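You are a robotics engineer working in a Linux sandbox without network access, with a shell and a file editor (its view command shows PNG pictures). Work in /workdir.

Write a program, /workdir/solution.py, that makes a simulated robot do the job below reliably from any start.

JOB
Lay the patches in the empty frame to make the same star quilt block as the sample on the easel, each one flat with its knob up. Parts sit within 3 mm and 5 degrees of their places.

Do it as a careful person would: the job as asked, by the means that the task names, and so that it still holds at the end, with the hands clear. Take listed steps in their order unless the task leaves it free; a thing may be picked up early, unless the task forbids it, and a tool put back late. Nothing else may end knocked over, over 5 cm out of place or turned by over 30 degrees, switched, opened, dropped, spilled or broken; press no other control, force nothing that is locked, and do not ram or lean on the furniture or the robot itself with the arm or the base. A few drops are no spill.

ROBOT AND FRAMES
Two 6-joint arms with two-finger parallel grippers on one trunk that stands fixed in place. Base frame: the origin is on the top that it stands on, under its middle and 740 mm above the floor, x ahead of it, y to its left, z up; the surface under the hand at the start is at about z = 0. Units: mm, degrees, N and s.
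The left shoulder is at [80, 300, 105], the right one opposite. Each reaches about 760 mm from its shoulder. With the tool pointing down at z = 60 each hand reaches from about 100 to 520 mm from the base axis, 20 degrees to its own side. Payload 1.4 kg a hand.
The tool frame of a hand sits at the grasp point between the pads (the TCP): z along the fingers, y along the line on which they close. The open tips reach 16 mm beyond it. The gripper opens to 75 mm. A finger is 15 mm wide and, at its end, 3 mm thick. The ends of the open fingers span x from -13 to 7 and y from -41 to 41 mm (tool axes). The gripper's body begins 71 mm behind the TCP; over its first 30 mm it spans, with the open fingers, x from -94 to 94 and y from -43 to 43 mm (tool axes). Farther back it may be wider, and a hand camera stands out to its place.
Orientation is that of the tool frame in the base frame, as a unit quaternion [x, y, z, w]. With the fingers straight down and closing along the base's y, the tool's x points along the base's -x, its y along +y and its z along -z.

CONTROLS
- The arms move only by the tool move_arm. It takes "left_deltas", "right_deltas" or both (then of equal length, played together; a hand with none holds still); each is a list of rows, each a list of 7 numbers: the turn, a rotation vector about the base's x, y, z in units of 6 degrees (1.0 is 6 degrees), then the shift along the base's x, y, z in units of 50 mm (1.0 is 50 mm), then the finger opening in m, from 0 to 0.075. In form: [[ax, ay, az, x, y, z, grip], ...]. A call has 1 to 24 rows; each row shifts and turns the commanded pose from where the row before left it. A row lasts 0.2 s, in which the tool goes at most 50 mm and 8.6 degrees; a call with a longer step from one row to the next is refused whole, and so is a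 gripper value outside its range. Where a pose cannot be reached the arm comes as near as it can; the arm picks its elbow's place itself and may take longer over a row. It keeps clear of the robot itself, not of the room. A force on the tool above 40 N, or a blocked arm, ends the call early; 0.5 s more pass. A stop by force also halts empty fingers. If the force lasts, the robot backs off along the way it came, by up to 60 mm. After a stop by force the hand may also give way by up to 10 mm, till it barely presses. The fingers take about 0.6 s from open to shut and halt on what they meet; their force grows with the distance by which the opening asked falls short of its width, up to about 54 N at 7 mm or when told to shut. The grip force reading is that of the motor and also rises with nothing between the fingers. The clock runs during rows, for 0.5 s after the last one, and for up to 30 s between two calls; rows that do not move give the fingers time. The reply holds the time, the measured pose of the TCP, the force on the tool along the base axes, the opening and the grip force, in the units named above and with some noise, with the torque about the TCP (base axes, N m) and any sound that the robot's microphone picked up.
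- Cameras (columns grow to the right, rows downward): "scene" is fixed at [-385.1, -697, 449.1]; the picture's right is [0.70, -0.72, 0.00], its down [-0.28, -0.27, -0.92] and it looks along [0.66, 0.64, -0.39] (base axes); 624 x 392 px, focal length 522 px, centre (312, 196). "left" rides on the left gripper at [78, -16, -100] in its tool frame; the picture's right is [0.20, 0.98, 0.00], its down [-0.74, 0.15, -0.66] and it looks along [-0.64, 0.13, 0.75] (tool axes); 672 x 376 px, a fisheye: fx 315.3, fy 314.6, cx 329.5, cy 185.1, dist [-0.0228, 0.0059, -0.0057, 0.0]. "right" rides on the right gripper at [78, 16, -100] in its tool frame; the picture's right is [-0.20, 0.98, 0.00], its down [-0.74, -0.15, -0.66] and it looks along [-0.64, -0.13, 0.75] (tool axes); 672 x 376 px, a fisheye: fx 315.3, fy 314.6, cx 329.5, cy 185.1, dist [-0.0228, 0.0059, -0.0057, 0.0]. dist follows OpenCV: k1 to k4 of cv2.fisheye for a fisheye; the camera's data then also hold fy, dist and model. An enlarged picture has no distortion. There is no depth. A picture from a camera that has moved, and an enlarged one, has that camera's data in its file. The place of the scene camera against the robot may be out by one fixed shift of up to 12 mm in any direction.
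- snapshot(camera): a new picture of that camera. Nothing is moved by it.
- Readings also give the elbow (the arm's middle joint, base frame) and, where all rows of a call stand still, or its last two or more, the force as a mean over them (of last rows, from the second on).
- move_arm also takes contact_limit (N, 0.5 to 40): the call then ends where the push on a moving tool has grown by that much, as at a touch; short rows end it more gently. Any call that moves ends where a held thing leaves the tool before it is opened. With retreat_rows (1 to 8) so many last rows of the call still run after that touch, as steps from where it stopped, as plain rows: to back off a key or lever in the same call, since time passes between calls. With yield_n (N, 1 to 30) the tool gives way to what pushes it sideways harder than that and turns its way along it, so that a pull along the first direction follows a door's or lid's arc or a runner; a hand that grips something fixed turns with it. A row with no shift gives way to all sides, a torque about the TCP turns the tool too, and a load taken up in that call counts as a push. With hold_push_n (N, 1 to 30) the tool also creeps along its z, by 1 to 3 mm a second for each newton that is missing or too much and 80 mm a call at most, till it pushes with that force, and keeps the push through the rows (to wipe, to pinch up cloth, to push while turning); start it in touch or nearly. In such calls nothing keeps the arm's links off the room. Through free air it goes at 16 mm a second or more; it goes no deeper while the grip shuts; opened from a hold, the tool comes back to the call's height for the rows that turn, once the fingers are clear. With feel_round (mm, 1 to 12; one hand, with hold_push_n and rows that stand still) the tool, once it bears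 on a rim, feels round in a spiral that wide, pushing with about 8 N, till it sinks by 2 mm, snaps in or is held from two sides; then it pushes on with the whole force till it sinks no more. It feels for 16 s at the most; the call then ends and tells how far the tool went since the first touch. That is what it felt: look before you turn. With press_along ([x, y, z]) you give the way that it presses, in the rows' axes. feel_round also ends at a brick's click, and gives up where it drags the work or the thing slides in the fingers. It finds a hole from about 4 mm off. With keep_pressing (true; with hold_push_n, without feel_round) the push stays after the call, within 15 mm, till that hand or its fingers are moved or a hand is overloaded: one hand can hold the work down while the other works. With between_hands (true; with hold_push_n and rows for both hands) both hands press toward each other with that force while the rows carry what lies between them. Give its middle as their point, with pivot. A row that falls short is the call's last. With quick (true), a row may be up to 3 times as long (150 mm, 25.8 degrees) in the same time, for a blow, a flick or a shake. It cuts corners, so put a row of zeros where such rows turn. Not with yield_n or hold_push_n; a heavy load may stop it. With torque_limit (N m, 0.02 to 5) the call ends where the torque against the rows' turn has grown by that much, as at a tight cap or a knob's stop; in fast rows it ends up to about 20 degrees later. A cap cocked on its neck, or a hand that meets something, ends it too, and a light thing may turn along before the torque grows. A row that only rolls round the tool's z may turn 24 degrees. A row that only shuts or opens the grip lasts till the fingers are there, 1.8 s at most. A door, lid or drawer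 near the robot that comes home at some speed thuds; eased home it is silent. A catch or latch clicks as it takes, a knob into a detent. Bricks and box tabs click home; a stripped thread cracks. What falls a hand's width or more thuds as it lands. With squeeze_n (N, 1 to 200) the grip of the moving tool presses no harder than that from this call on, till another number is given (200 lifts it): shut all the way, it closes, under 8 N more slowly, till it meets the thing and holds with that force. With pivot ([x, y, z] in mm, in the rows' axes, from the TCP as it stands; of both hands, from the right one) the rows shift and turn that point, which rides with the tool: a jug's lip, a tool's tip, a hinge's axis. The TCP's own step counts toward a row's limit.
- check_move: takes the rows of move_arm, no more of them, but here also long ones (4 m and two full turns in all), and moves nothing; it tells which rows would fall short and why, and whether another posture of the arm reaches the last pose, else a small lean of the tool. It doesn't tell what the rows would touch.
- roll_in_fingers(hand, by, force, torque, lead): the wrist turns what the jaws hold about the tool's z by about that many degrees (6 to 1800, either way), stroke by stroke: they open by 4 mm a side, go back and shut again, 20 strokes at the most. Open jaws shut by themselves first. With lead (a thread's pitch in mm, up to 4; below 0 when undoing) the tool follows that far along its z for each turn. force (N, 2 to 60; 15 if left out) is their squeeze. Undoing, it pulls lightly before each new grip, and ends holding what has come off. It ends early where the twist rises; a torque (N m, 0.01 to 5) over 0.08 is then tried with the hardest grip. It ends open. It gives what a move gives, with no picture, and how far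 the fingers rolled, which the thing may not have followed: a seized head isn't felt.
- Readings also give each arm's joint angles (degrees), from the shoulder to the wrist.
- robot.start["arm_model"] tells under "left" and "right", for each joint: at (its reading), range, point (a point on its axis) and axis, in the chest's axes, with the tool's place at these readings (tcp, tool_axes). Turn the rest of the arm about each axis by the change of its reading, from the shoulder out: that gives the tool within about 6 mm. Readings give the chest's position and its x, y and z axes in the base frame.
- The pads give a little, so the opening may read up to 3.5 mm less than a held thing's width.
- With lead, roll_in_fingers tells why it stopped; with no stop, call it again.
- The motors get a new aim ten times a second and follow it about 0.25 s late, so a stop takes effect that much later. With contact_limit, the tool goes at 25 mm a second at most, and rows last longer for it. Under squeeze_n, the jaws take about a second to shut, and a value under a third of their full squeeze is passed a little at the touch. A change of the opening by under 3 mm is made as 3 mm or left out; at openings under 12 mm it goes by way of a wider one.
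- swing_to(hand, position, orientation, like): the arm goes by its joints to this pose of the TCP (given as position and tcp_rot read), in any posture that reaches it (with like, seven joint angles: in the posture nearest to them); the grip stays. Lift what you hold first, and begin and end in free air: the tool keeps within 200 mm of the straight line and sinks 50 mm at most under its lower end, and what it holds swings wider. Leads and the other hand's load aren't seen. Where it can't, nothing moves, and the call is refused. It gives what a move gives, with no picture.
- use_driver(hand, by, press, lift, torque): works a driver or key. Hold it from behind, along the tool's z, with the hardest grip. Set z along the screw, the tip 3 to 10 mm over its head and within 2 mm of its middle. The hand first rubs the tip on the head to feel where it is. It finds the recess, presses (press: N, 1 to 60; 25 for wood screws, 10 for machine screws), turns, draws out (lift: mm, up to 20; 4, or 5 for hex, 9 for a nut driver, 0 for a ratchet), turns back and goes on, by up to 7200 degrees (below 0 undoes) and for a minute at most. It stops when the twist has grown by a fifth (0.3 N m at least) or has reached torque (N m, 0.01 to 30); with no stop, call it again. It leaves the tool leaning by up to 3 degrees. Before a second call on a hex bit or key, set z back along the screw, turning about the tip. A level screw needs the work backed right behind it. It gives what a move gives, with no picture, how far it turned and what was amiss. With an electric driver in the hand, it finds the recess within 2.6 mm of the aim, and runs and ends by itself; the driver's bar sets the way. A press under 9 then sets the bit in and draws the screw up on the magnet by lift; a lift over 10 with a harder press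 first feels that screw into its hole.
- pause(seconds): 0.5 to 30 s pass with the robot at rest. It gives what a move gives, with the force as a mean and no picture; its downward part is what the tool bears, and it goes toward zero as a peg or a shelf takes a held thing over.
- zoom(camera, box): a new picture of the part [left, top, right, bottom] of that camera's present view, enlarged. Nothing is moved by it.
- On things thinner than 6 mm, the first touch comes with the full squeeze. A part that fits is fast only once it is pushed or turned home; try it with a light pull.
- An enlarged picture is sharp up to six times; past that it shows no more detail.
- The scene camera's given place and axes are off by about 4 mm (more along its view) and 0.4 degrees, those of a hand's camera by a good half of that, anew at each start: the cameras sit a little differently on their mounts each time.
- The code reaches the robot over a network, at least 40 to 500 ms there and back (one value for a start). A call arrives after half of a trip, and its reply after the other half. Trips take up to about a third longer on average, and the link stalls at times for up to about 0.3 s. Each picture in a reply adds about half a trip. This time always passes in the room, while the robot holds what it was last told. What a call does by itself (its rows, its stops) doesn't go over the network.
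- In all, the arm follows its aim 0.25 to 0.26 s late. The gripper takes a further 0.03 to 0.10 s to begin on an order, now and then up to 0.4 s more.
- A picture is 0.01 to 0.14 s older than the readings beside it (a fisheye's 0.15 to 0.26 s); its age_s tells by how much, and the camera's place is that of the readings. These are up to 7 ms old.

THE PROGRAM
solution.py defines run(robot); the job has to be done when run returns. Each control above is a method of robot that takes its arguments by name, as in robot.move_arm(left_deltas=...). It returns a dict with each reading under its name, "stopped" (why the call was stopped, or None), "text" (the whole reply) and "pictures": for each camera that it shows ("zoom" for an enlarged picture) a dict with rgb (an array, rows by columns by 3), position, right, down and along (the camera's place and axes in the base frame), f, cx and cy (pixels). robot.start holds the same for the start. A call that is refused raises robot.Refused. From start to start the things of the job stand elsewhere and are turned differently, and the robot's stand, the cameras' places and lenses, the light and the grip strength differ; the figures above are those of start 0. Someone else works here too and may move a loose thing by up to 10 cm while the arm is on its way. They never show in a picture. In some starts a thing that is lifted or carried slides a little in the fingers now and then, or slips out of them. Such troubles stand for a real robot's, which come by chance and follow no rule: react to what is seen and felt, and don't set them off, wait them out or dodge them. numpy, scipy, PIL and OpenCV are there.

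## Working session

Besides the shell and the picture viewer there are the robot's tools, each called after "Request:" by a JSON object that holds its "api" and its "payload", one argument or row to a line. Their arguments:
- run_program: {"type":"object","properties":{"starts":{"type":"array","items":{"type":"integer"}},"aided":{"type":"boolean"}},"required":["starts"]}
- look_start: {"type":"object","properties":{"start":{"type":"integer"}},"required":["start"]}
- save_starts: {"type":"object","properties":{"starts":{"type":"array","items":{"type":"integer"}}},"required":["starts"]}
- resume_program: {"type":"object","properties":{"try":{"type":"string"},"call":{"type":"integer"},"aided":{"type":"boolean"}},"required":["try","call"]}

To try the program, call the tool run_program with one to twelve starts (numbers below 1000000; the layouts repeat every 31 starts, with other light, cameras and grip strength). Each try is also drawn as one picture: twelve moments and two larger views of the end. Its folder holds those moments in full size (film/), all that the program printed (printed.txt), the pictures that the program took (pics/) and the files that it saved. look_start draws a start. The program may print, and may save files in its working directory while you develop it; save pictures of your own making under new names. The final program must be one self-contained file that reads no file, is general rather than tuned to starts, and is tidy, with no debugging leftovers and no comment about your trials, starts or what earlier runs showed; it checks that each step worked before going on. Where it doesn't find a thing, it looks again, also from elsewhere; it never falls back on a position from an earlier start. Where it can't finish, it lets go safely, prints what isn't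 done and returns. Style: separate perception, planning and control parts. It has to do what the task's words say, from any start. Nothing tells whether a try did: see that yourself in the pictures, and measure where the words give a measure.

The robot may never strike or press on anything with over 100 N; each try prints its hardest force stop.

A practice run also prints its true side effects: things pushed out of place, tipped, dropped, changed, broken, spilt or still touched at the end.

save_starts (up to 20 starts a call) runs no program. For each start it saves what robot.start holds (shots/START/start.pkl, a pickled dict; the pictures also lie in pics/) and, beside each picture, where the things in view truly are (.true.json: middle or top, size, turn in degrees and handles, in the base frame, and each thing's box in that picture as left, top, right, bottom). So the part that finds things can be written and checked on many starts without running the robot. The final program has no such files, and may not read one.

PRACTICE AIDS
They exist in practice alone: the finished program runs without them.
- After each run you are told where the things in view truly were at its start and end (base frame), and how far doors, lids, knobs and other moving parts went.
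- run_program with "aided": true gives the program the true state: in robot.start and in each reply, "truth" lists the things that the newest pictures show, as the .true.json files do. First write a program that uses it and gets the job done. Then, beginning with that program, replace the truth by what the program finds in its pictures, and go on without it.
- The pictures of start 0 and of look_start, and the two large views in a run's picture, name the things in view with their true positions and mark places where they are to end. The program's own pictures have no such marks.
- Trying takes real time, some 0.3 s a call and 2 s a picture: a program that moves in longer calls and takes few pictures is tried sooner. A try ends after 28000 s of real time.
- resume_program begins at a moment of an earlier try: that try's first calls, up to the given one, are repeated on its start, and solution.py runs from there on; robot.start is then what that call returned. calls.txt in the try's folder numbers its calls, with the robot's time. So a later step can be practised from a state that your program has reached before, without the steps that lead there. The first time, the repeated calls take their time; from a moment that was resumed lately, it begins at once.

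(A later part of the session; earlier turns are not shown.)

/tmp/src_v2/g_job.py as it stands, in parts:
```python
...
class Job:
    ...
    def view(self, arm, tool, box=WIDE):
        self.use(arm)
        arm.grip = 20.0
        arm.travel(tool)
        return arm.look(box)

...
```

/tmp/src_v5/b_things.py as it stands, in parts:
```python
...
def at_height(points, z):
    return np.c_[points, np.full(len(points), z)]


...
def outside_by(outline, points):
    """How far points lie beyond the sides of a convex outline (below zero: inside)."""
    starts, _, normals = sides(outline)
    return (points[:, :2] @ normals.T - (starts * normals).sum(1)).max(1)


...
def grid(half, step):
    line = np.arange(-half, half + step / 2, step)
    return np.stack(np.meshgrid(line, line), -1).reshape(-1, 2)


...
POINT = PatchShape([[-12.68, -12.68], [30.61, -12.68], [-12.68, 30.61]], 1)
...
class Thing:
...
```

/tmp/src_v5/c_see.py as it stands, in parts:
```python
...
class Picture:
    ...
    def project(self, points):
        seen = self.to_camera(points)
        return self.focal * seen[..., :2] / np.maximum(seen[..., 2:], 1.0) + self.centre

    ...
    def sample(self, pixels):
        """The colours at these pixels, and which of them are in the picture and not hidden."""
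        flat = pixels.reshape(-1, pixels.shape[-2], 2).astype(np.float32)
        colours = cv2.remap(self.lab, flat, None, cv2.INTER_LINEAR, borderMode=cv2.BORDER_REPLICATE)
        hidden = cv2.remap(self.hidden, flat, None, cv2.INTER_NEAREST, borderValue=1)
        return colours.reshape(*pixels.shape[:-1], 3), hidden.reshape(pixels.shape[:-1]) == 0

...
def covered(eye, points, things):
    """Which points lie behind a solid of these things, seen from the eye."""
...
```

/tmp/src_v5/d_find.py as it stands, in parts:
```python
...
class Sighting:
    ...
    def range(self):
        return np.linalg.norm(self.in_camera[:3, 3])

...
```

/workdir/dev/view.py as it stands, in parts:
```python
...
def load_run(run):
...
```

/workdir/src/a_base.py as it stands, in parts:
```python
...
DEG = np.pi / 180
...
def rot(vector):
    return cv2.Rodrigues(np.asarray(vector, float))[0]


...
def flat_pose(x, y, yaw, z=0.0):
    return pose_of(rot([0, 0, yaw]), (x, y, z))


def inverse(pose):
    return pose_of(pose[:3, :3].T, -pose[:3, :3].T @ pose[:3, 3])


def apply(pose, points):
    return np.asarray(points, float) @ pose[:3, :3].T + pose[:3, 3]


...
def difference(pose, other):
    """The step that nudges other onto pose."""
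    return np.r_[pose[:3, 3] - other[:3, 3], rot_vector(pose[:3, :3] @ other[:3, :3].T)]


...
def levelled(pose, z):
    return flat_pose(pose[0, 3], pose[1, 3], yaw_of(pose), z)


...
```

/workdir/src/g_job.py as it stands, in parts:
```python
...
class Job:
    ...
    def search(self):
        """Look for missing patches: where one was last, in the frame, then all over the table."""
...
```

View /workdir/dev/t.jpg

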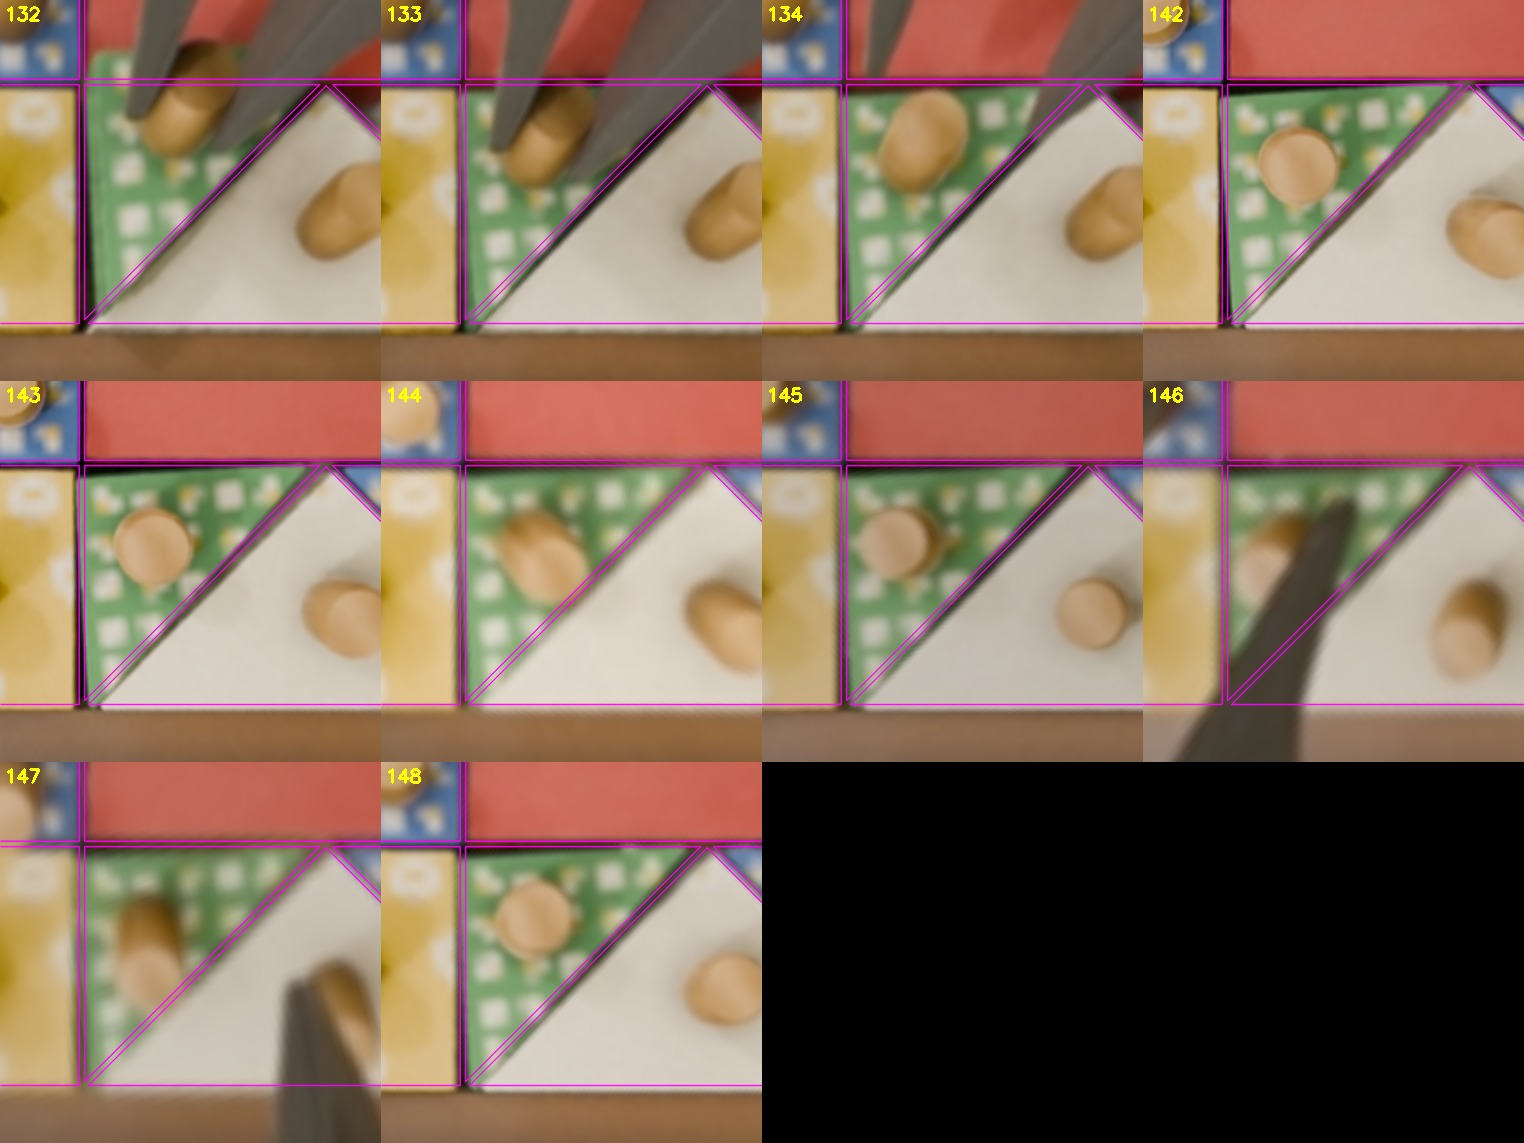

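```bash
cd /workdir; export OMP_NUM_THREADS=1 OPENBLAS_NUM_THREADS=1; cat > dev/yaws.py <<'EOF'
"""yaws.py RUNGLOB: yaw of each laid point by its print's lattice, beside the last print peak"""
import sys,re; A=sys.argv[1:]; sys.argv=['x']; exec(open('/workdir/dev/view.py').read().split("if __name__")[0])
from multiprocessing import Pool
def lattice(P,T):
    pts=at_height(grid(31,.5),8); pl=apply(T,pts); c,sh=P.sample(P.project(pl))
    sh&=(outside_by(POINT.outline,pts)<-2)&~covered(P.eye,pl,[Thing('blue',T)])&(np.hypot(*pts[:,:2].T)>8)
    if sh.sum()<1000: return None
    p=pts[sh,:2]; v=np.log(c[sh,0]+16); v-=v.mean(); best=(0,0,0)
    for per in np.arange(7,11,.25):
        for a in np.arange(-8,8.1,.25):
            q=p@rot([0,0,a*DEG])[:2,:2]*2*np.pi/per
            s=sum(abs((v*np.exp(1j*k)).mean()) for k in (q[:,0],q[:,1],q[:,0]+q[:,1],q[:,0]-q[:,1]))/v.std()
            best=max(best,(s,a,per))
    return best
def one(d):
    D,pic=load_run(d[14:]); B=[k for k in D['keep'] if k[0]=='block'][-1]; ps=[pic(j) for j in range(B[1]-4,B[1]+1)]; ps=[P for P in ps if P.things]
    L=open(d+'/notes.txt').read().split('MOVE ')[1:]; out=[]
    for kind,pose,laid in B[2]:
        if kind not in('blue','green') or laid is None: continue
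        r=[lattice(P,P.things[0].pose@levelled(pose,8)@flat_pose(*apply(inverse(pose),laid[:3,3])[:2],0)) for P in ps]; r=np.array([x for x in r if x])
        seg=[s for s in L if re.search(r'\] \[ *%s +%s *\] lay'%tuple(re.escape(('%.1f'%v)) for v in pose[:2,3]),s.split('\n')[0])]
        s=seg[-1] if seg else ''; s=s[:s.rfind(' down ')]; pr=re.findall(r'print (\S+) \[(.*?)\]',s)
        out.append(f"{d[14:]} {kind:5} lattice {np.median(r[:,1]):5.1f} sd {r[:,1].std():.1f} per {np.median(r[:,2])} believed {difference(laid,pose)[5]/DEG:5.1f} print {pr[-1] if pr else ''}")
    return out
if __name__=='__main__':
    with Pool(4) as p:
        for o in p.imap(one,sorted(glob.glob(f'/workdir/runs/{A[0]}*'))): print('\n'.join(o))
EOF
nproc; time python3 dev/yaws.py 028 > /tmp/yaws028.txt; awk '{a=$4<0?-$4:$4; if(a>=1.5) print}' /tmp/yaws028.txt; head -20 /tmp/yaws028.txt
```

```text
1
028_start132 blue  lattice  -1.8 sd 0.4 per 7.75 believed  -0.3 print ('0.99', ' 0.1  0.  -0.1')
028_start135 green lattice   2.5 sd 0.2 per 7.75 believed  -0.3 print ('0.86', '0.1 0.4 0.7')
028_start137 green lattice   1.5 sd 1.0 per 7.75 believed  -0.1 print ('0.87', ' 0.   0.  -0.1')
028_start141 green lattice   1.5 sd 0.2 per 7.75 believed  -0.1 print ('0.70', '0.1 0.1 0.2')
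028_start142 green lattice   2.0 sd 0.2 per 7.75 believed   0.3 print ('0.72', '-0.2  0.1  0.1')
028_start143 green lattice   1.5 sd 0.2 per 7.75 believed   0.2 print ('0.84', '-0.2 -0.1  0.1')
028_start144 blue  lattice  -1.5 sd 0.1 per 7.75 believed  -0.3 print ('0.92', '-0.   0.  -0.3')
028_start132 green lattice  -0.1 sd 0.4 per 7.75 believed  -0.2 print ('0.94', '-0.1  0.  -0.1')
028_start132 blue  lattice  -0.4 sd 0.3 per 7.75 believed  -0.2 print ('0.96', ' 0.  -0.1  0. ')
028_start132 green lattice   0.4 sd 0.1 per 7.625 believed  -0.3 print ('0.97', ' 0.  -0.   0.2')
028_start132 blue  lattice  -0.2 sd 0.2 per 7.75 believed  -0.1 print ('0.96', '-0. -0.  0.')
028_start132 green lattice   0.5 sd 0.1 per 7.75 believed   0.1 print ('0.97', '-0.   0.  -0.2')
028_start132 blue  lattice  -0.8 sd 0.3 per 7.75 believed  -0.0 print ('0.86', ' 0.  -0.1 -0.1')
028_start132 green lattice  -1.0 sd 2.9 per 7.75 believed  -0.2 print ('0.94', '-0.   0.  -0.1')
028_start132 blue  lattice  -1.8 sd 0.4 per 7.75 believed  -0.3 print ('0.99', ' 0.1  0.  -0.1')
028_start135 green lattice   0.0 sd 0.2 per 7.75 believed   0.0 print ('0.81', ' 0.1 -0.2 -0.2')
028_start135 blue  lattice   0.5 sd 0.3 per 8.0 believed  -0.1 print ('0.91', '-0.1  0.   0.2')
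028_start135 green lattice   1.2 sd 0.4 per 7.75 believed   0.0 print ('0.86', ' 0.1 -0.2 -0.1')
028_start135 blue  lattice  -0.5 sd 0.1 per 7.75 believed   0.0 print ('0.89', '0.1 0.  0. ')
028_start135 green lattice   0.0 sd 0.1 per 7.75 believed  -0.1 print ('0.93', '-0.1  0.  -0.3')
028_start135 blue  lattice  -0.5 sd 0.7 per 7.75 believed   0.0 print ('0.97', '0.  0.1 0. ')
028_start135 green lattice   2.5 sd 0.2 per 7.75 believed  -0.3 print ('0.86', '0.1 0.4 0.7')
028_start135 blue  lattice  -1.1 sd 0.1 per 7.75 believed  -0.0 print ('0.99', ' 0.  -0.  -0.1')
028_start136 green lattice  -0.2 sd 0.4 per 7.75 believed   0.0 print ('0.80', ' 0.1 -0.   0. ')
028_start136 blue  lattice  -0.9 sd 0.3 per 7.875 believed  -0.2 print ('0.84', ' 0.1  0.1 -0. ')
028_start136 green lattice  -0.8 sd 0.5 per 7.75 believed  -0.3 print ('0.85', '-0.  -0.1 -0.2')
028_start136 blue  lattice  -0.2 sd 0.2 per 8.0 believed   0.2 print ('0.93', ' 0.  -0.1 -0.1')
real	0m38.859s
user	1m16.571s
sys	0m0.221s
```

```bash
cd /workdir; cat src/d_find.py
```

```text
# ======================================================================================
# Perception: finding things, and calibrating the arms on them
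# ======================================================================================

@dataclass(eq=False)
class Sighting:
    """A thing as one picture shows it, kept in the camera's axes."""
    picture: Picture
    kind: str
    in_camera: np.ndarray
    root: np.ndarray          # turns a step of that pose into standard deviations
    thing: Thing = None

    @classmethod
    def of(cls, picture, kind, found):
        ray = found.pose[:3, 3] - picture.eye
        bias = doubt(0.4, 0.4, 0.3, 0.2) if kind == "frame" else doubt(
            0.5, 0.5, 2.0, 1.0, ray, 0.02 * np.linalg.norm(ray))
        spread = np.linalg.inv(found.information + 1e-6 * np.eye(6)) + bias
        root = np.linalg.inv(np.linalg.cholesky(spread)) @ np.kron(np.eye(2), picture.pose[:3, :3])
        return cls(picture, kind, inverse(picture.pose) @ found.pose, root)

    @property
    def range(self):
        return np.linalg.norm(self.in_camera[:3, 3])

    @property
    def on_table(self):
        """The level pose on the table that lies on this line of sight."""
        pose, eye = self.picture.pose @ self.in_camera, self.picture.eye
        top = apply(pose, [0, 0, THICKNESS])
        place = eye + (top - eye) * (eye[2] - THICKNESS) / max(eye[2] - top[2], 1.0)
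        return flat_pose(place[0], place[1], yaw_of(pose))


def hull_of(points):
    return cv2.convexHull(np.asarray(points, np.float32))[:, 0]


def middle_of(hull):
    moments = cv2.moments(hull)
    return np.array([moments["m10"], moments["m01"]]) / max(moments["m00"], 1e-6)


def match_outline(blob, kind, eye):
    """The overlap and pose with which a patch best casts this outline on the plane of its top."""
    shape, middle, best = SHAPES[kind], middle_of(blob), (0.0, None)
    shrink = (eye[2] - THICKNESS) / (eye[2] - 0.3 * THICKNESS)
    for yaw in np.arange(0, shape.period, 6 * DEG):
        top = shape.outline @ rot([0, 0, yaw])[:2, :2].T + middle
        hull = hull_of(np.vstack([top, eye[:2] + (top - eye[:2]) * shrink]))
        area, offset = cv2.contourArea(hull), middle_of(hull) - middle
        scale = np.sqrt(cv2.contourArea(blob) / area)
        if not 0.72 < scale < 1.35:
            continue
        sized = np.float32((blob - middle) / scale + middle + offset)
        shared = cv2.intersectConvexConvex(hull, sized)[0] / area
        if best[0] < shared <= 1:
            best = shared, flat_pose(*(middle - offset), yaw)
    return best


def patch_blobs(picture, reach, step=1.25):
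    """Convex outlines of patch-coloured spots on the table, with the kinds that they may be."""
    ahead = picture.pose[:2, 2] / max(np.hypot(*picture.pose[:2, 2]), 1e-6)
    middle = picture.eye[:2] + 0.25 * reach * ahead
    colours, shown = picture.from_above(flat_pose(*middle, 0, THICKNESS), 0.85 * reach, step)
    light = colours[..., 0] + 16
    around = np.where(shown, light, np.percentile(light, 30)).astype(np.uint8)
    contrast = light / cv2.medianBlur(around, 2 * int(55 / step) + 1)
    layers = [(picture.has_colour(colours, kind), [kind]) for kind in COUNTS if kind != "large"]
    layers += [(picture.has_colour(colours, "large") & (contrast > least), ["large"])
               for least in (1.35, 1.15)]
    layers.append(((contrast > 1.25) | picture.has_colour(colours, "any"), list(COUNTS)))
    for mask, kinds in layers:
        mask = cv2.morphologyEx(np.uint8(mask & shown), cv2.MORPH_CLOSE, np.ones((3, 3), np.uint8))
        mask = cv2.morphologyEx(mask, cv2.MORPH_OPEN, np.ones((2, 2), np.uint8))
        for contour in cv2.findContours(mask, cv2.RETR_EXTERNAL, cv2.CHAIN_APPROX_SIMPLE)[0]:
            hull = hull_of(contour[:, 0] * step + middle - 0.85 * reach)
            if 500 < cv2.contourArea(hull) < 17000 and (
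                    np.linalg.norm(middle_of(hull) - picture.eye[:2]) < reach):
                yield hull, kinds


def looks_like(picture, patch, others=(), knob=True):
    """Whether the face has the colour of its kind and a knob stands on it."""
    face = picture.colours_at(apply(patch.pose, patch.shape.face), [patch, *others])
    least = 0.2 if patch.shape is POINT else 0.35
    if picture.has_colour(face, patch.kind, faint=True).sum() < max(least * len(face), 4):
        return False
    wood = picture.colours_at(apply(patch.pose, at_height(circle(2.5), KNOB_TOP - 4)))
    return not knob or picture.has_colour(wood, "knob", faint=True).sum() > max(len(wood) / 2, 2)


def find_patches(picture, reach=340.0, tilt=4.0):
    """Sightings of all loose patches within reach of the camera's foot."""
    sightings = []
    for blob, kinds in patch_blobs(picture, reach):
        if any(cv2.pointPolygonTest(blob, tuple(s.on_table[:2, 3]), False) > 0 for s in sightings):
            continue
        fits = []
        for kind in kinds:
            shared, pose = match_outline(blob, kind, picture.eye)
            if shared > 0.8 and looks_like(picture, Thing(kind, pose), knob=False):
                ray = pose[:3, 3] - picture.eye
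                spread = doubt(2.0, 1.0, tilt, 6.0, ray, 0.015 * tilt * np.linalg.norm(ray))
                found = fit(picture, Thing(kind, pose), spread)
                if found and found.support > 0.75 and found.shown > 0.7 and looks_like(
                        picture, Thing(kind, found.pose)):
                    fits.append((kind, found))
        if fits:
            sightings.append(Sighting.of(picture, *max(fits, key=lambda pair: pair[1].support)))
    return sightings


def find_knob(pictures, kind, spot, half, heights, step=1.25):
    """The level pose of a patch, however it lies, by where all views show its knob; or None."""
    off_centre = np.linalg.norm(grid(12 * step, step), axis=1).reshape(25, 25)
    core, ring = off_centre < KNOB_RADIUS, (off_centre > 11) & (off_centre < 15)

    def share(mask, window):
        return cv2.filter2D(np.float32(mask), -1, np.float32(window / window.sum()))

    best = 0.42, None
    for z in heights:
        views = knobs = faces = 0
        for picture in pictures:
            colours, shown = picture.from_above(flat_pose(*spot, 0, z + KNOB_MIDDLE), half, step)
            wood = picture.has_colour(colours, "wood") & shown
            face = picture.has_colour(colours, kind, faint=True) & shown
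            if kind == "large":
                face &= colours[..., 0] > share(colours[..., 0], core | ring)
            seen = share(shown, core) > 0.7
            views = views + seen
            knobs = knobs + seen * (share(wood, core) - 2 * share(wood, ring))
            faces = faces + seen * share(face, ring)
        score = knobs / np.maximum(views, min(len(pictures), 3)) * (faces > 0.15 * views)
        _, top, _, place = cv2.minMaxLoc(cv2.GaussianBlur(score, (0, 0), 1.5))
        if top > best[0]:
            best = top, flat_pose(*(np.array(place) * step - half + spot), 0, z)
    #D note('KNOB', kind, len(pictures), best[0], best[1] is not None and best[1][:3, 3]); best[1] is not None and [show(p, Thing(kind, best[1])) for p in pictures]
    return best[1]


def is_same(thing, kind, pose, gate):
    turned = abs(wrap(yaw_of(pose) - yaw_of(thing.pose), thing.shape.period))
    return thing.kind == kind and distance(thing.pose, pose) < gate and turned < 20 * DEG


def group(sightings, gate):
    """Tell which sightings show the same thing; the gate is a share of their range."""
    things = []
    for sighting in sorted(sightings, key=lambda s: s.range):
        pose = sighting.on_table
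        same = [t for t in things if is_same(t, sighting.kind, pose, gate * sighting.range)]
        if not same:
            same = [Thing(sighting.kind, pose)]
            things += same
        sighting.thing = min(same, key=lambda t: distance(t.pose, pose))
    return things


def adjust(arms, things, sightings, rounds=5):
    """Fit the arms' errors, each picture's own play and the things' places to all sightings."""
    pictures = list(dict.fromkeys(s.picture for s in sightings))
    play = np.r_[[0.9] * 3, [0.25 * DEG] * 3]
    sizes, places = [], {}
    for owners, size in ((arms, Kinematics.ERROR_SIZES), (pictures, play), (things, [1e3] * 3)):
        for owner in owners:
            places[owner] = slice(len(sizes), len(sizes) + len(size))
            sizes += list(size)
    values, stiffness = np.zeros(len(sizes)), 1 / np.square(sizes)
    for arm in arms:
        values[places[arm]] = arm.errors
    for round_ in range(rounds):
        by_errors = {}
        for picture in pictures:
            picture.recalibrate()
            by_errors[picture] = np.array([
                difference(picture.arm.camera_pose(picture.joints, picture.read,
                                                   picture.arm.errors + step), picture.pose)
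                for step in np.eye(len(Kinematics.ERROR_SIZES)) * 1e-3]).T * 1e3
            picture.pose = nudged(picture.pose, values[places[picture]])
        normal, pull = np.diag(stiffness), -stiffness * values
        for s in sightings:
            seen, pose = s.picture.pose @ s.in_camera, s.thing.pose
            turn = yaw_of(seen) - yaw_of(pose)
            pose = pose @ flat_pose(0, 0, turn - wrap(turn, s.thing.shape.period))
            whiten = s.root @ np.kron(np.eye(2), s.picture.pose[:3, :3].T)
            by_camera = -np.eye(6)
            by_camera[:3, 3:] = -np.cross(np.eye(3), seen[:3, 3] - s.picture.eye).T
            slopes = np.zeros((6, len(sizes)))
            slopes[:, places[s.thing]] = whiten[:, [0, 1, 5]]
            slopes[:, places[s.picture]] = whiten @ by_camera
            slopes[:, places[s.picture.arm]] = whiten @ by_camera @ by_errors[s.picture]
            miss = whiten @ difference(seen, pose)
            weight = 1 / (1 + miss @ miss / (12 + 400 / 5 ** round_))
            normal += weight * slopes.T @ slopes
            pull += weight * slopes.T @ miss
        step = np.linalg.solve(normal, pull)
        values += step
        for arm in arms:
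            arm.errors = values[places[arm]].copy()
        for thing in things:
            x, y, yaw = step[places[thing]]
            thing.pose, values[places[thing]] = nudged(thing.pose, np.array([x, y, 0, 0, 0, yaw])), 0
    for picture in pictures:
        picture.recalibrate()
        picture.pose = nudged(picture.pose, values[places[picture]])


MAP = flat_pose(250, 0, 0)
MAP_HALF, MAP_STEP = 800.0, 4.0


def table_views(pictures, z, reach):
    """For each picture, its colours on the map of the table and where they count."""
    places = grid(MAP_HALF, MAP_STEP) + MAP[:2, 3]
    for picture in pictures:
        colours, shown = picture.from_above(raised(MAP, z), MAP_HALF, MAP_STEP)
        near = np.linalg.norm(places - picture.eye[:2], axis=1).reshape(shown.shape) < reach
        yield picture, colours, shown & near


def find_frame(pictures):
    """The rough pose of the brown square with a pale inside, or None."""
    votes = brown = pale = 0
    for picture, colours, shown in table_views(pictures, RAIL_TOP, 380):
        votes = votes + shown
        brown = brown + (shown & picture.has_colour(colours, "frame"))
        pale = pale + (shown & picture.has_colour(colours, "large"))
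    brown, pale = (np.float32(count / np.maximum(votes, 1)) for count in (brown, pale))
    points, best = grid(172, MAP_STEP), (0.35, None)
    for yaw in np.arange(-45, 45, 3) * DEG:
        ring = abs(points @ rot([0, 0, yaw])[:2, :2]).max(1).reshape(int(len(points) ** 0.5), -1)
        rails, inside = (ring > INNER) & (ring < OUTER), ring < INNER - 5
        beyond = (ring > OUTER + 5) & (ring < OUTER + 14)
        score = cv2.filter2D(brown, -1, np.float32(rails / rails.sum() - beyond / beyond.sum() / 2))
        score -= 1 - cv2.filter2D(pale, -1, np.float32(inside / inside.sum()))
        _, top, _, place = cv2.minMaxLoc(score)
        if top > best[0]:
            best = top, flat_pose(*(np.array(place) * MAP_STEP - MAP_HALF + MAP[:2, 3]), yaw)
    return best[1]


def chart(arms, pictures):
    """Calibrate the arms on the pictures; give the frame (or None) and the loose patches."""
    for tilt, gates in ((4.0, (0.22, 0.14, 0.08)), (1.0, (0.08, 0.06))):
        sightings = [s for picture in pictures for s in find_patches(picture, tilt=tilt)]
        for gate in gates:
            chosen = [s for s in sightings if gate < 0.2 or s.range < 290]
            adjust(arms, group(chosen, gate), chosen)
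            for picture in set(pictures) - {s.picture for s in chosen}:
                picture.recalibrate()
    frame = Thing("frame", find_frame(pictures))
    if frame.pose is None:
        frame = None
    for picture in pictures if frame else ():
        if distance(picture.pose, frame.pose) < 380:
            found = fit(picture, frame, doubt(3.5, 3.0, 1.0, 1.5))
            if found and found.support > 0.8 and found.shown > 0.35:
                sightings.append(Sighting.of(picture, "frame", found))
    things = group(sightings, 0.07)
    adjust(arms, things, sightings)
    things.sort(key=lambda thing: -sum(1 / s.range for s in sightings if s.thing is thing))
    frame = next((thing for thing in things if thing.kind == "frame"), None)
    patches = []
    for thing in things:
        alike = sum(patch.kind == thing.kind for patch in patches)
        if alike < COUNTS.get(thing.kind, 0) and all(
                distance(thing.pose, patch.pose) > 25 for patch in patches):
            patches.append(thing)
    return frame, patches


def red_squares(picture):
    """Poses of the red squares in a picture, with x toward their upper side."""
    red = np.uint8(picture.has_colour(picture.lab, "centre") & (picture.hidden == 0))
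    red = cv2.morphologyEx(red, cv2.MORPH_OPEN, np.ones((3, 3), np.uint8))
    lens = np.array([[picture.focal, 0, picture.centre[0]], [0, picture.focal, picture.centre[1]],
                     [0, 0, 1]])
    for contour in cv2.findContours(red, cv2.RETR_EXTERNAL, cv2.CHAIN_APPROX_SIMPLE)[0]:
        hull = cv2.convexHull(contour)
        corners = cv2.approxPolyDP(hull, 0.05 * cv2.arcLength(hull, True), True)
        if cv2.contourArea(hull) < 500 or len(corners) != 4:
            continue
        model = at_height(SHAPES["centre"].outline, THICKNESS)
        _, turns, places, _ = cv2.solvePnPGeneric(model, np.float64(corners[::-1]), lens, None,
                                                  flags=cv2.SOLVEPNP_IPPE)
        for turn, place in zip(turns, places):
            pose = picture.pose @ pose_of(rot(turn), place[:, 0])
            quarters = [pose @ flat_pose(0, 0, k * np.pi / 2) for k in range(4)]
            yield max(quarters, key=lambda quarter: quarter[2, 0])


def read_sample(picture):
    """The sample's pose, and how blue (1) or green (-1) each of its places looks; or None."""
    best, most = None, 7
    for pose in red_squares(picture):
        if not (20 * DEG < tilt_of(pose) < 100 * DEG and pose[2, 3] > 50):
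            continue
        pose, votes, agreeing = pose @ flat_pose(0, 0, 0, -FLOOR), [], 0
        for kind, place in star_places():
            patch = Thing(kind or "blue", pose @ place)
            face = patch.shape.face[outside_by(patch.shape.outline, patch.shape.face) < -4]
            colours = picture.colours_at(apply(patch.pose, face), [patch])
            blue, green, own = (picture.has_colour(colours, name, faint=True).sum() / len(face)
                                for name in ("blue", "green", kind or "any"))
            votes.append(int(blue > 0.08 + 4 * green) - int(green > 0.08 + 4 * blue))
            agreeing += own > 0.3 if kind else abs(votes[-1])
        if agreeing > most:
            best, most = (pose, np.array(votes)), agreeing
    return best


def bare_table(pictures, patches):
    """Where on the map the table is bare, or will be once these patches are taken."""
    votes = plain = 0
    for picture, colours, shown in table_views(pictures, 0, 300):
        grey = shown & (np.linalg.norm(picture.tints(colours), axis=-1) < 0.13)
        if grey.any():
            light = colours[..., 0] + 16
            votes, plain = votes + shown, plain + (grey & (light < 1.45 * np.median(light[grey])))
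    bare = cv2.medianBlur(np.uint8(plain > 0.5 * votes), 5)
    for patch in patches:
        place = ((patch.pose[:2, 3] - MAP[:2, 3] + MAP_HALF) / MAP_STEP).round().astype(int)
        cv2.circle(bare, place.tolist(), int((patch.shape.radius + 12) / MAP_STEP), 1, -1)
    return bare
```

```bash
cd /workdir; cat src/e_plan.py src/f_control.py
```

```text
# ======================================================================================
# Planning
# ======================================================================================

GRIP_YAWS = np.arange(0, 360, 5) * DEG
GRIP_LEANS = np.arange(-30, 41, 5) * DEG
PINCH = np.array([1.0, 0.0, 11.0])     # where the middle of a knob lies between the pads
FINGERTIP = np.array([[7.0, 0, 16], [-3, 0, 16], [-13, 0, 6]])
# Points on the gripper's body, then on the fingers' roots and the camera.
HAND_POINTS = np.array([*itertools.product((-96, -55, -15, 20), (-58, 0, 58), (-75, -130)),
                        *itertools.product((-30, 8), (-25, 25), (-35,)),
                        *itertools.product((90,), (-28, 0, 28), (-70, -115))], float)


def grip_pose(yaw, lean):
    """The tool in the axes of the patch that it takes, with the fingertips just over the face."""
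    turn = tool_turn(yaw, lean)
    place = -turn @ PINCH
    place[2] = THICKNESS + 2.5 - (FINGERTIP @ turn[2]).min()
    return pose_of(turn, place)


GRIPS = np.array([[grip_pose(yaw, lean) for lean in GRIP_LEANS] for yaw in GRIP_YAWS])


def awkwardness(arm, tools, solids, precise=False):
    """A cost for each of these tool poses, laid out as GRIPS; infinite where one can't be used."""
    lifted = tools.copy()
    lifted[..., 2, 3] += 22 if precise else 8
    room = np.minimum(*(arm.room(arm.true_joints(t) - arm.errors[:6]) for t in (tools, lifted)))
    room /= DEG
    points = np.einsum("...ij,pj->...pi", tools[..., :3, :3], HAND_POINTS) + tools[..., None, :3, 3]
    x, y, z = np.moveaxis(points, -1, 0)
    trunk = np.hypot(x, y) - np.where(z < 65, 50, 26)
    shoulders = np.linalg.norm([x - arm.base[0] + 30, abs(y) - abs(arm.base[1]),
                                np.maximum(z - 110, 0)], axis=0) - 73
    others = [(points @ solid[:, :3].T - solid[:, 3]).max(-1) for solid in solids]
    body, clear = np.minimum(trunk, shoulders).min(-1), np.min([z - KNOB_TOP, *others], 0).min(-1)
    cost = (np.maximum(14 - room, 0) / 6) ** 2 + (GRIP_LEANS / DEG / (7 if precise else 16)) ** 2
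    cost += (np.maximum(25 - np.minimum(body, clear), 0) / 8) ** 2
    round_trunk = np.maximum(140 - tools[..., 0, 3], 0) * (arm.inward * tools[..., 1, 3] > 0)
    cost += (round_trunk / 45) ** 2
    # The robot's own body is known only roughly here; its controller has the last word on that.
    return np.where((room > 2.0) & (clear > 3.0) & (body > -12.0), cost, np.inf)


def easel_solid(sample):
    """Half-spaces round the easel that holds the sample."""
    solid = prism(square(135) - [25, 0], -250, 35)
    normals = solid[:, :3] @ sample[:3, :3].T
    return np.c_[normals, solid[:, 3] + normals @ sample[:3, 3]]


@dataclass(eq=False)
class Place:
    """A place of the block; its pose and that of the patch laid there are in the frame's axes."""
    kind: str
    pose: np.ndarray
    laid: np.ndarray = None
    tries: int = 0

    @property
    def outward(self):
        """Toward the rails that its patch is laid against, which leaves room for the inner ones."""
        return np.r_[np.sign(self.pose[:2, 3]) * (abs(self.pose[:2, 3]) > 1.4 * CELL), 0]

    def is_off(self, shift, turn):
        """Whether its patch is more than so many mm or degrees from where it belongs."""
        twist = wrap(yaw_of(self.laid) - yaw_of(self.pose), SHAPES[self.kind].period)
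        return distance(self.laid, self.pose) > shift or abs(twist) > turn * DEG


@dataclass(eq=False)
class Move:
    """One arm carrying one patch, to its place or to a spot from which it is taken anew."""
    cost: float
    arm: Kinematics
    patch: Thing
    grip: np.ndarray
    goal: np.ndarray
    place: Place = None


def turned(costs, steps):
    """The grip costs on the same patch turned by so many steps of GRIP_YAWS."""
    return np.roll(costs, -steps, axis=0)


class Planner:
    """Chooses which arm takes which patch by which grip, with a stop on the way where needed."""

    RELAY_COST = 9.0

    def __init__(self, arms):
        self.arms = arms
        self.solids, self.failures = [], []

    def avoid(self, arm, tool):
        self.failures.append((arm, tool))

    def costs(self, arm, pose, precise=False, grips=GRIPS):
        tools = pose @ grips
        costs = awkwardness(arm, tools, self.solids, precise)
        for failed_arm, tool in self.failures:
            if failed_arm is arm and distance(tool, pose) < 30:
                alike = (tools[..., :3, :3] * tool[:3, :3]).sum((-1, -2))
                costs = costs + 12 * np.exp((alike - 3) / (25 * DEG) ** 2)
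        return costs

    def views(self, spot, count, back):
        """Arms and tool poses that look at a spot from so far back, each from another side."""
        pose, grips = flat_pose(*spot, 0), GRIPS @ pose_of(place=(0, 0, -back))
        costs = np.array([self.costs(arm, pose, grips=grips) + np.linalg.norm(spot - arm.base) / 50
                          for arm in self.arms])
        for _ in range(count if np.isfinite(costs.min()) else 0):
            arm, yaw, lean = np.unravel_index(costs.argmin(), costs.shape)
            yield self.arms[arm], pose @ grips[yaw, lean]
            costs += 12 * np.exp(-(wrap(GRIP_YAWS - GRIP_YAWS[yaw]) / (70 * DEG)) ** 2)[:, None]

    def endings(self, arm, frame, places):
        """Each way for a patch to end at one of the places, with the costs of its grips."""
        for place in places:
            costs, period = self.costs(arm, frame.pose @ place.pose, True), SHAPES[place.kind].period
            for yaw in np.arange(0, 2 * np.pi - 0.1, period):
                steps = round(yaw / GRIP_YAWS[1])
                yield place, place.pose @ flat_pose(0, 0, yaw), turned(costs, steps)

    def choose(self, frame, patches, places, spots):
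        """The next move toward laying one of the patches, or None; spots(kind) are free spots."""
        endings = {arm: list(self.endings(arm, frame, places)) for arm in self.arms}
        picks = {(arm, patch): self.costs(arm, patch.pose) for arm in self.arms for patch in patches}
        moves = [self.cheapest(pick + lay, arm, patch, goal, place)
                 for (arm, patch), pick in picks.items()
                 for place, goal, lay in endings[arm] if place.kind == patch.kind]
        if all(move.cost > self.RELAY_COST for move in moves):
            for kind in dict.fromkeys(patch.kind for patch in patches):
                lays = {arm: np.min([lay for place, _, lay in endings[arm] if place.kind == kind]
                                    or [0], 0) for arm in self.arms}
                own = {key: pick for key, pick in picks.items() if key[1].kind == kind}
                moves += self.relays(own, lays, spots(kind))
        moves = [move for move in moves if np.isfinite(move.cost)]
        return min(moves, key=lambda move: move.cost, default=None)

    def parking(self, arm, pose, grip, spots):
        """Where the arm can most easily put down the patch that it holds at this pose, or None."""
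        index = np.unravel_index(abs(GRIPS - grip).sum((-1, -2)).argmin(), GRIPS.shape[:2])
        best = np.inf, None
        for spot in spots:
            costs = turned(self.costs(arm, flat_pose(*spot, 0)), index[0])[:, index[1]]
            cost = costs.min() + distance(pose, flat_pose(*spot, 0)) / 100
            if cost < best[0]:
                best = cost, flat_pose(*spot, GRIP_YAWS[costs.argmin()])
        return best[1]

    def relays(self, picks, lays, spots):
        for spot in spots:
            level = {arm: self.costs(arm, flat_pose(*spot, 0)) for arm in self.arms}
            for steps in range(0, len(GRIP_YAWS), 3):
                there = {arm: turned(costs, steps) for arm, costs in level.items()}
                onward = self.RELAY_COST + min((there[arm] + lays[arm]).min() for arm in self.arms)
                for (arm, patch), pick in picks.items() if np.isfinite(onward) else ():
                    way = distance(patch.pose, flat_pose(*spot, 0)) / 300
                    yield self.cheapest(pick + there[arm] + onward + way, arm, patch,
                                        flat_pose(*spot, GRIP_YAWS[steps]))

    @staticmethod
    def cheapest(costs, arm, patch, goal, place=None):
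        index = np.unravel_index(costs.argmin(), costs.shape)
        return Move(costs[index], arm, patch, GRIPS[index], goal, place)


def footprint(thing):
    return apply(thing.pose, at_height(thing.shape.outline, 0))[:, :2]


def gap_between(one, other, shifts=np.zeros(2)):
    """The gap between two convex outlines, the first shifted; below zero where they overlap."""
    gaps = []
    for first, second, sign in ((one, other, -1), (other, one, 1)):
        starts, _, normals = sides(first)
        apart = (second @ normals.T - (starts * normals).sum(1)).min(0)
        gaps.append((apart + sign * shifts @ normals.T).max(-1))
    return np.maximum(*gaps)


def roomiest(patch, neighbours):
    """The pose in the frame, near the patch's own, that is well clear of neighbours and rails."""
    outline, shifts = footprint(patch), grid(2.0, 0.1)
    gaps = [gap_between(outline, footprint(other), shifts) for other in neighbours]
    gaps += list(INNER - abs(outline + shifts[:, None]).max(1).T)
    tightness = (np.maximum(2.0 - np.array(gaps), 0) ** 3).sum(0) + 0.05 * (shifts ** 2).sum(1)
    return shifted(patch.pose, np.r_[shifts[tightness.argmin()], 0])


def overlap(one, other):
    return gap_between(footprint(one), footprint(other)) < -3


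def free_spots(bare, arms, things, kind):
    """Spots of bare table, clear of the robot and of these things, that take such a patch."""
    radius = SHAPES[kind].radius
    room = cv2.distanceTransform(np.uint8(bare), cv2.DIST_L2, 5)[::8, ::8].ravel() * MAP_STEP
    spots = (grid(MAP_HALF, 8 * MAP_STEP) + MAP[:2, 3])[room > radius + 15]
    spots = spots[spots[:, 0] > arms[0].base[0] + 60 + radius]
    spots = spots[np.min([np.linalg.norm(spots - arm.base, axis=1) for arm in arms], 0) < 430]
    for thing in things:
        spots = spots[outside_by(footprint(thing), spots) > radius + 14]
    return spots

# ======================================================================================
# Control
# ======================================================================================

WIDE, MIDDLE, NEAR = [60, 0, 600, 300], [90, 0, 570, 300], [190, 0, 470, 260]
AHEAD = [140, 0, 520, 220]
MOST_ROWS = 24
CRUISE_HEIGHT, MOUNT_HEIGHT = 90.0, 130.0
# Within these radii and this azimuth the hand turns freely, clear of the trunk and its own mount.
OPEN_RADII, OPEN_AZIMUTH = (170.0, 400.0), 70 * DEG
SQUEEZE, OPEN, APPROACH = 38.0, 26.0, 24.0
LAG_LIMIT = np.r_[9.0, 9.0, 16.0, [3.5 * DEG] * 3]
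MISS_WEIGHTS = np.r_[1.0, 1.0, 0.3, 15.0, 15.0, 35.0]


class Trouble(Exception):
    """A step did not work out; the job looks again and carries on."""


class OutOfReach(Trouble):
    """A joint's end or the robot's own body is in the way."""


def size_of(miss):
    """One figure, about in mm, for a miss in place and turn."""
    return np.linalg.norm(miss * MISS_WEIGHTS)


class Arm(Kinematics):
    """Moves one hand. Poses given to it are true ones; aim and reading are the motors' own."""

    def __init__(self, robot, hand):
        super().__init__(robot.start, hand)
        self.robot, self.hand = robot, hand
        self.take_readings(robot.start)
        self.aim, self.goal, self.grip = self.reading, self.reading, 75.0
        self.lag = np.zeros(6)

    def take_readings(self, reply):
        turn = Rotation.from_quat(reply[self.hand + "_tcp_rot"]).as_matrix()
        self.reading = pose_of(turn, reply[self.hand + "_position"])
        self.opening = reply[self.hand + "_grip_width"]

    @property
    def pose(self):
        return self.correction(self.solve(self.reading)) @ self.reading

    @property
    def holds(self):
        return self.grip == 0 and 7 < self.opening < 15

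    def rows_to(self, aims):
        """The rows that lead through these aims, and the aim at which they end."""
        rows, aim = [], self.aim
        for target in aims:
            step = difference(target, aim)
            step[:3] = step[:3].round(1)
            aim = nudged(aim, step)
            rows.append([*(step[3:] / (6 * DEG)), *(step[:3] / 50), self.grip / 1000])
        return {self.hand + "_deltas": rows}, aim

    def send(self, aims, **options):
        """Play these aims, one to a row."""
        for first in range(0, len(aims), MOST_ROWS):
            rows, aim = self.rows_to(aims[first:first + MOST_ROWS])
            try:
                reply = self.robot.move_arm(**rows, **options)
            except self.robot.Refused as refusal:
                raise Trouble(f"a move was refused: {refusal}") from None
            self.take_readings(reply)
            self.aim = aim
            #D note('send', self.hand, len(aims), difference(self.reading, aim) * UN, self.opening, reply['stopped'], [k for k in reply if 'reach' in k or 'sound' in k])
            if reply["stopped"] or any("out of reach" in key for key in reply):
                #D note(reply['text'])
                self.aim = nudged(self.reading, self.lag)
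                if reply["stopped"]:
                    raise Trouble(reply["stopped"])
                raise OutOfReach(f"a pose is out of the {self.hand} arm's reach")

    def arcs(self, waypoints, speed):
        """Aims that pass through these on arcs about the arm's axis, so many mm apart."""
        aims, here = [self.aim], self.to_polar(self.aim)
        for there in map(self.to_polar, waypoints):
            change = abs(there - here)
            length = np.linalg.norm([change[0] * max(here[1], there[1]), change[1], change[2]])
            turn = change[0] + np.linalg.norm(change[3:])
            count = int(max(length / speed, turn / (6.5 * DEG))) + 1
            for share in np.arange(1, count + 1) / count:
                last = aims[-1]
                step = difference(self.eased(self.from_polar(here + (there - here) * share)), last)
                parts = int(np.linalg.norm(step[3:]) / (8 * DEG)) + 1
                aims += [nudged(last, step * (k + 1) / parts) for k in range(parts)]
            here = there
        return aims[1:]

    def follow(self, waypoints, speed):
        aims = self.arcs(waypoints, speed)
        self.send(aims + aims[-1:])

    def aim_for(self, pose):
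        return nudged(self.reading_for(pose), self.lag)

    def go(self, *poses, speed=30.0):
        self.follow(map(self.aim_for, poses), speed)

    def way_out(self, pose):
        """Two waypoints from a pose: up over all that lies on the table, then into the open."""
        high = self.to_polar(pose)
        gate = high.copy()
        gate[0] = self.inward * min(self.inward * high[0], OPEN_AZIMUTH)
        gate[1] = np.clip(high[1], *OPEN_RADII)
        cramped = gate[0] != high[0] or gate[1] > high[1]
        high[2] = gate[2] = max(high[2], MOUNT_HEIGHT if cramped else CRUISE_HEIGHT)
        return self.from_polar(high), self.from_polar(gate)

    def way_to(self, pose):
        out, back = self.way_out(self.pose), self.way_out(pose)
        if distance(self.pose, pose) < 100 and distance(*out) + distance(*back) < 30:
            return [out[0], back[0], pose]
        return [*out, *back[::-1], pose]

    def swing_clear(self):
        """Get out of a cramped place by the joints, on a way that the controller finds."""
        high, gate = self.way_out(self.pose)
        with suppress(OutOfReach):
            self.go(high)
        for pose in (gate, self.polar(0, 300, MOUNT_HEIGHT)) if self.pose[2, 3] > 60 else ():
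            aim = self.eased(self.aim_for(pose))
            with suppress(self.robot.Refused):
                self.take_readings(self.robot.swing_to(
                    hand=self.hand, position=aim[:3, 3].tolist(),
                    orientation=Rotation.from_matrix(aim[:3, :3]).as_quat().tolist(),
                    like=np.insert(self.solve(aim) / DEG, 2, 0).tolist()))
                #D note('SWING', difference(self.reading, aim) * UN)
                self.aim = aim
                return

    def travel(self, pose):
        self.goal = pose
        try:
            self.go(*self.way_to(pose))
        except OutOfReach:
            self.swing_clear()
            raise

    def can_reach(self, pose):
        """Whether the controller would bring the hand down on this pose, and a little way round it."""
        way = [self.aim_for(point) for point in self.way_to(raised(pose, APPROACH))]
        aims, entry = self.arcs(way, 30.0), len(self.arcs(way[:-2], 30.0))
        chosen = np.unique(np.r_[np.linspace(0, entry, 5), np.linspace(entry, len(aims), 13)] // 1)
        aims = [aims[int(number) - 1] for number in chosen[1:]]
        aims += [self.eased(self.aim_for(shifted(pose, by)))
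                 for z in (APPROACH, 0) for by in at_height(circle(3.0, 4), z)]
        try:
            reply = self.robot.check_move(**self.rows_to(aims)[0])
        except self.robot.Refused:
            return True
        #D if "fall short" in reply["text"]: note('NOREACH', len(aims), reply["text"][16:120])
        return "fall short" not in reply["text"]

    def come_down(self, pose, drop, press=0.0):
        """Come down on a pose from above, which leaves the joints' friction the same each time."""
        self.go(raised(pose, drop), raised(pose, -press), speed=4.0)

    def settle(self, pose, within, drop=7.0):
        """Come down on a pose in free air until the readings agree with it."""
        for _ in range(4):
            self.come_down(pose, drop)
            miss = difference(self.eased(self.reading_for(pose)), self.reading)
            #D note('settle', miss * UN)
            if np.linalg.norm(miss[:3]) > 20:
                raise Trouble(f"the {self.hand} arm does not get to its goal")
            self.lag = np.clip(self.lag + 0.8 * miss, -LAG_LIMIT, LAG_LIMIT)
            if size_of(miss) < within:
                break

    def set_down(self, drop, push):
        """Go down till what is held rests; just before, bear sideways by the push and then ease it."""
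        low, end = raised(self.aim, 3 - drop), raised(self.aim, -2 - drop)
        way = [low, shifted(low, push), shifted(end, push)] if push.any() else []
        self.follow([*way, shifted(end, 0.45 * push)], 3.0)

    def rise(self, by):
        with suppress(OutOfReach):
            self.follow([raised(self.aim, by)], 6.0)

    def set_grip(self, opening):
        self.grip = opening
        self.send([self.aim] * 3, squeeze_n=SQUEEZE)

    def look(self, box):
        shot = self.robot.zoom(camera=self.hand, box=box)["pictures"]["zoom"]
        return Picture(shot, self, self.reading, self.opening)
```

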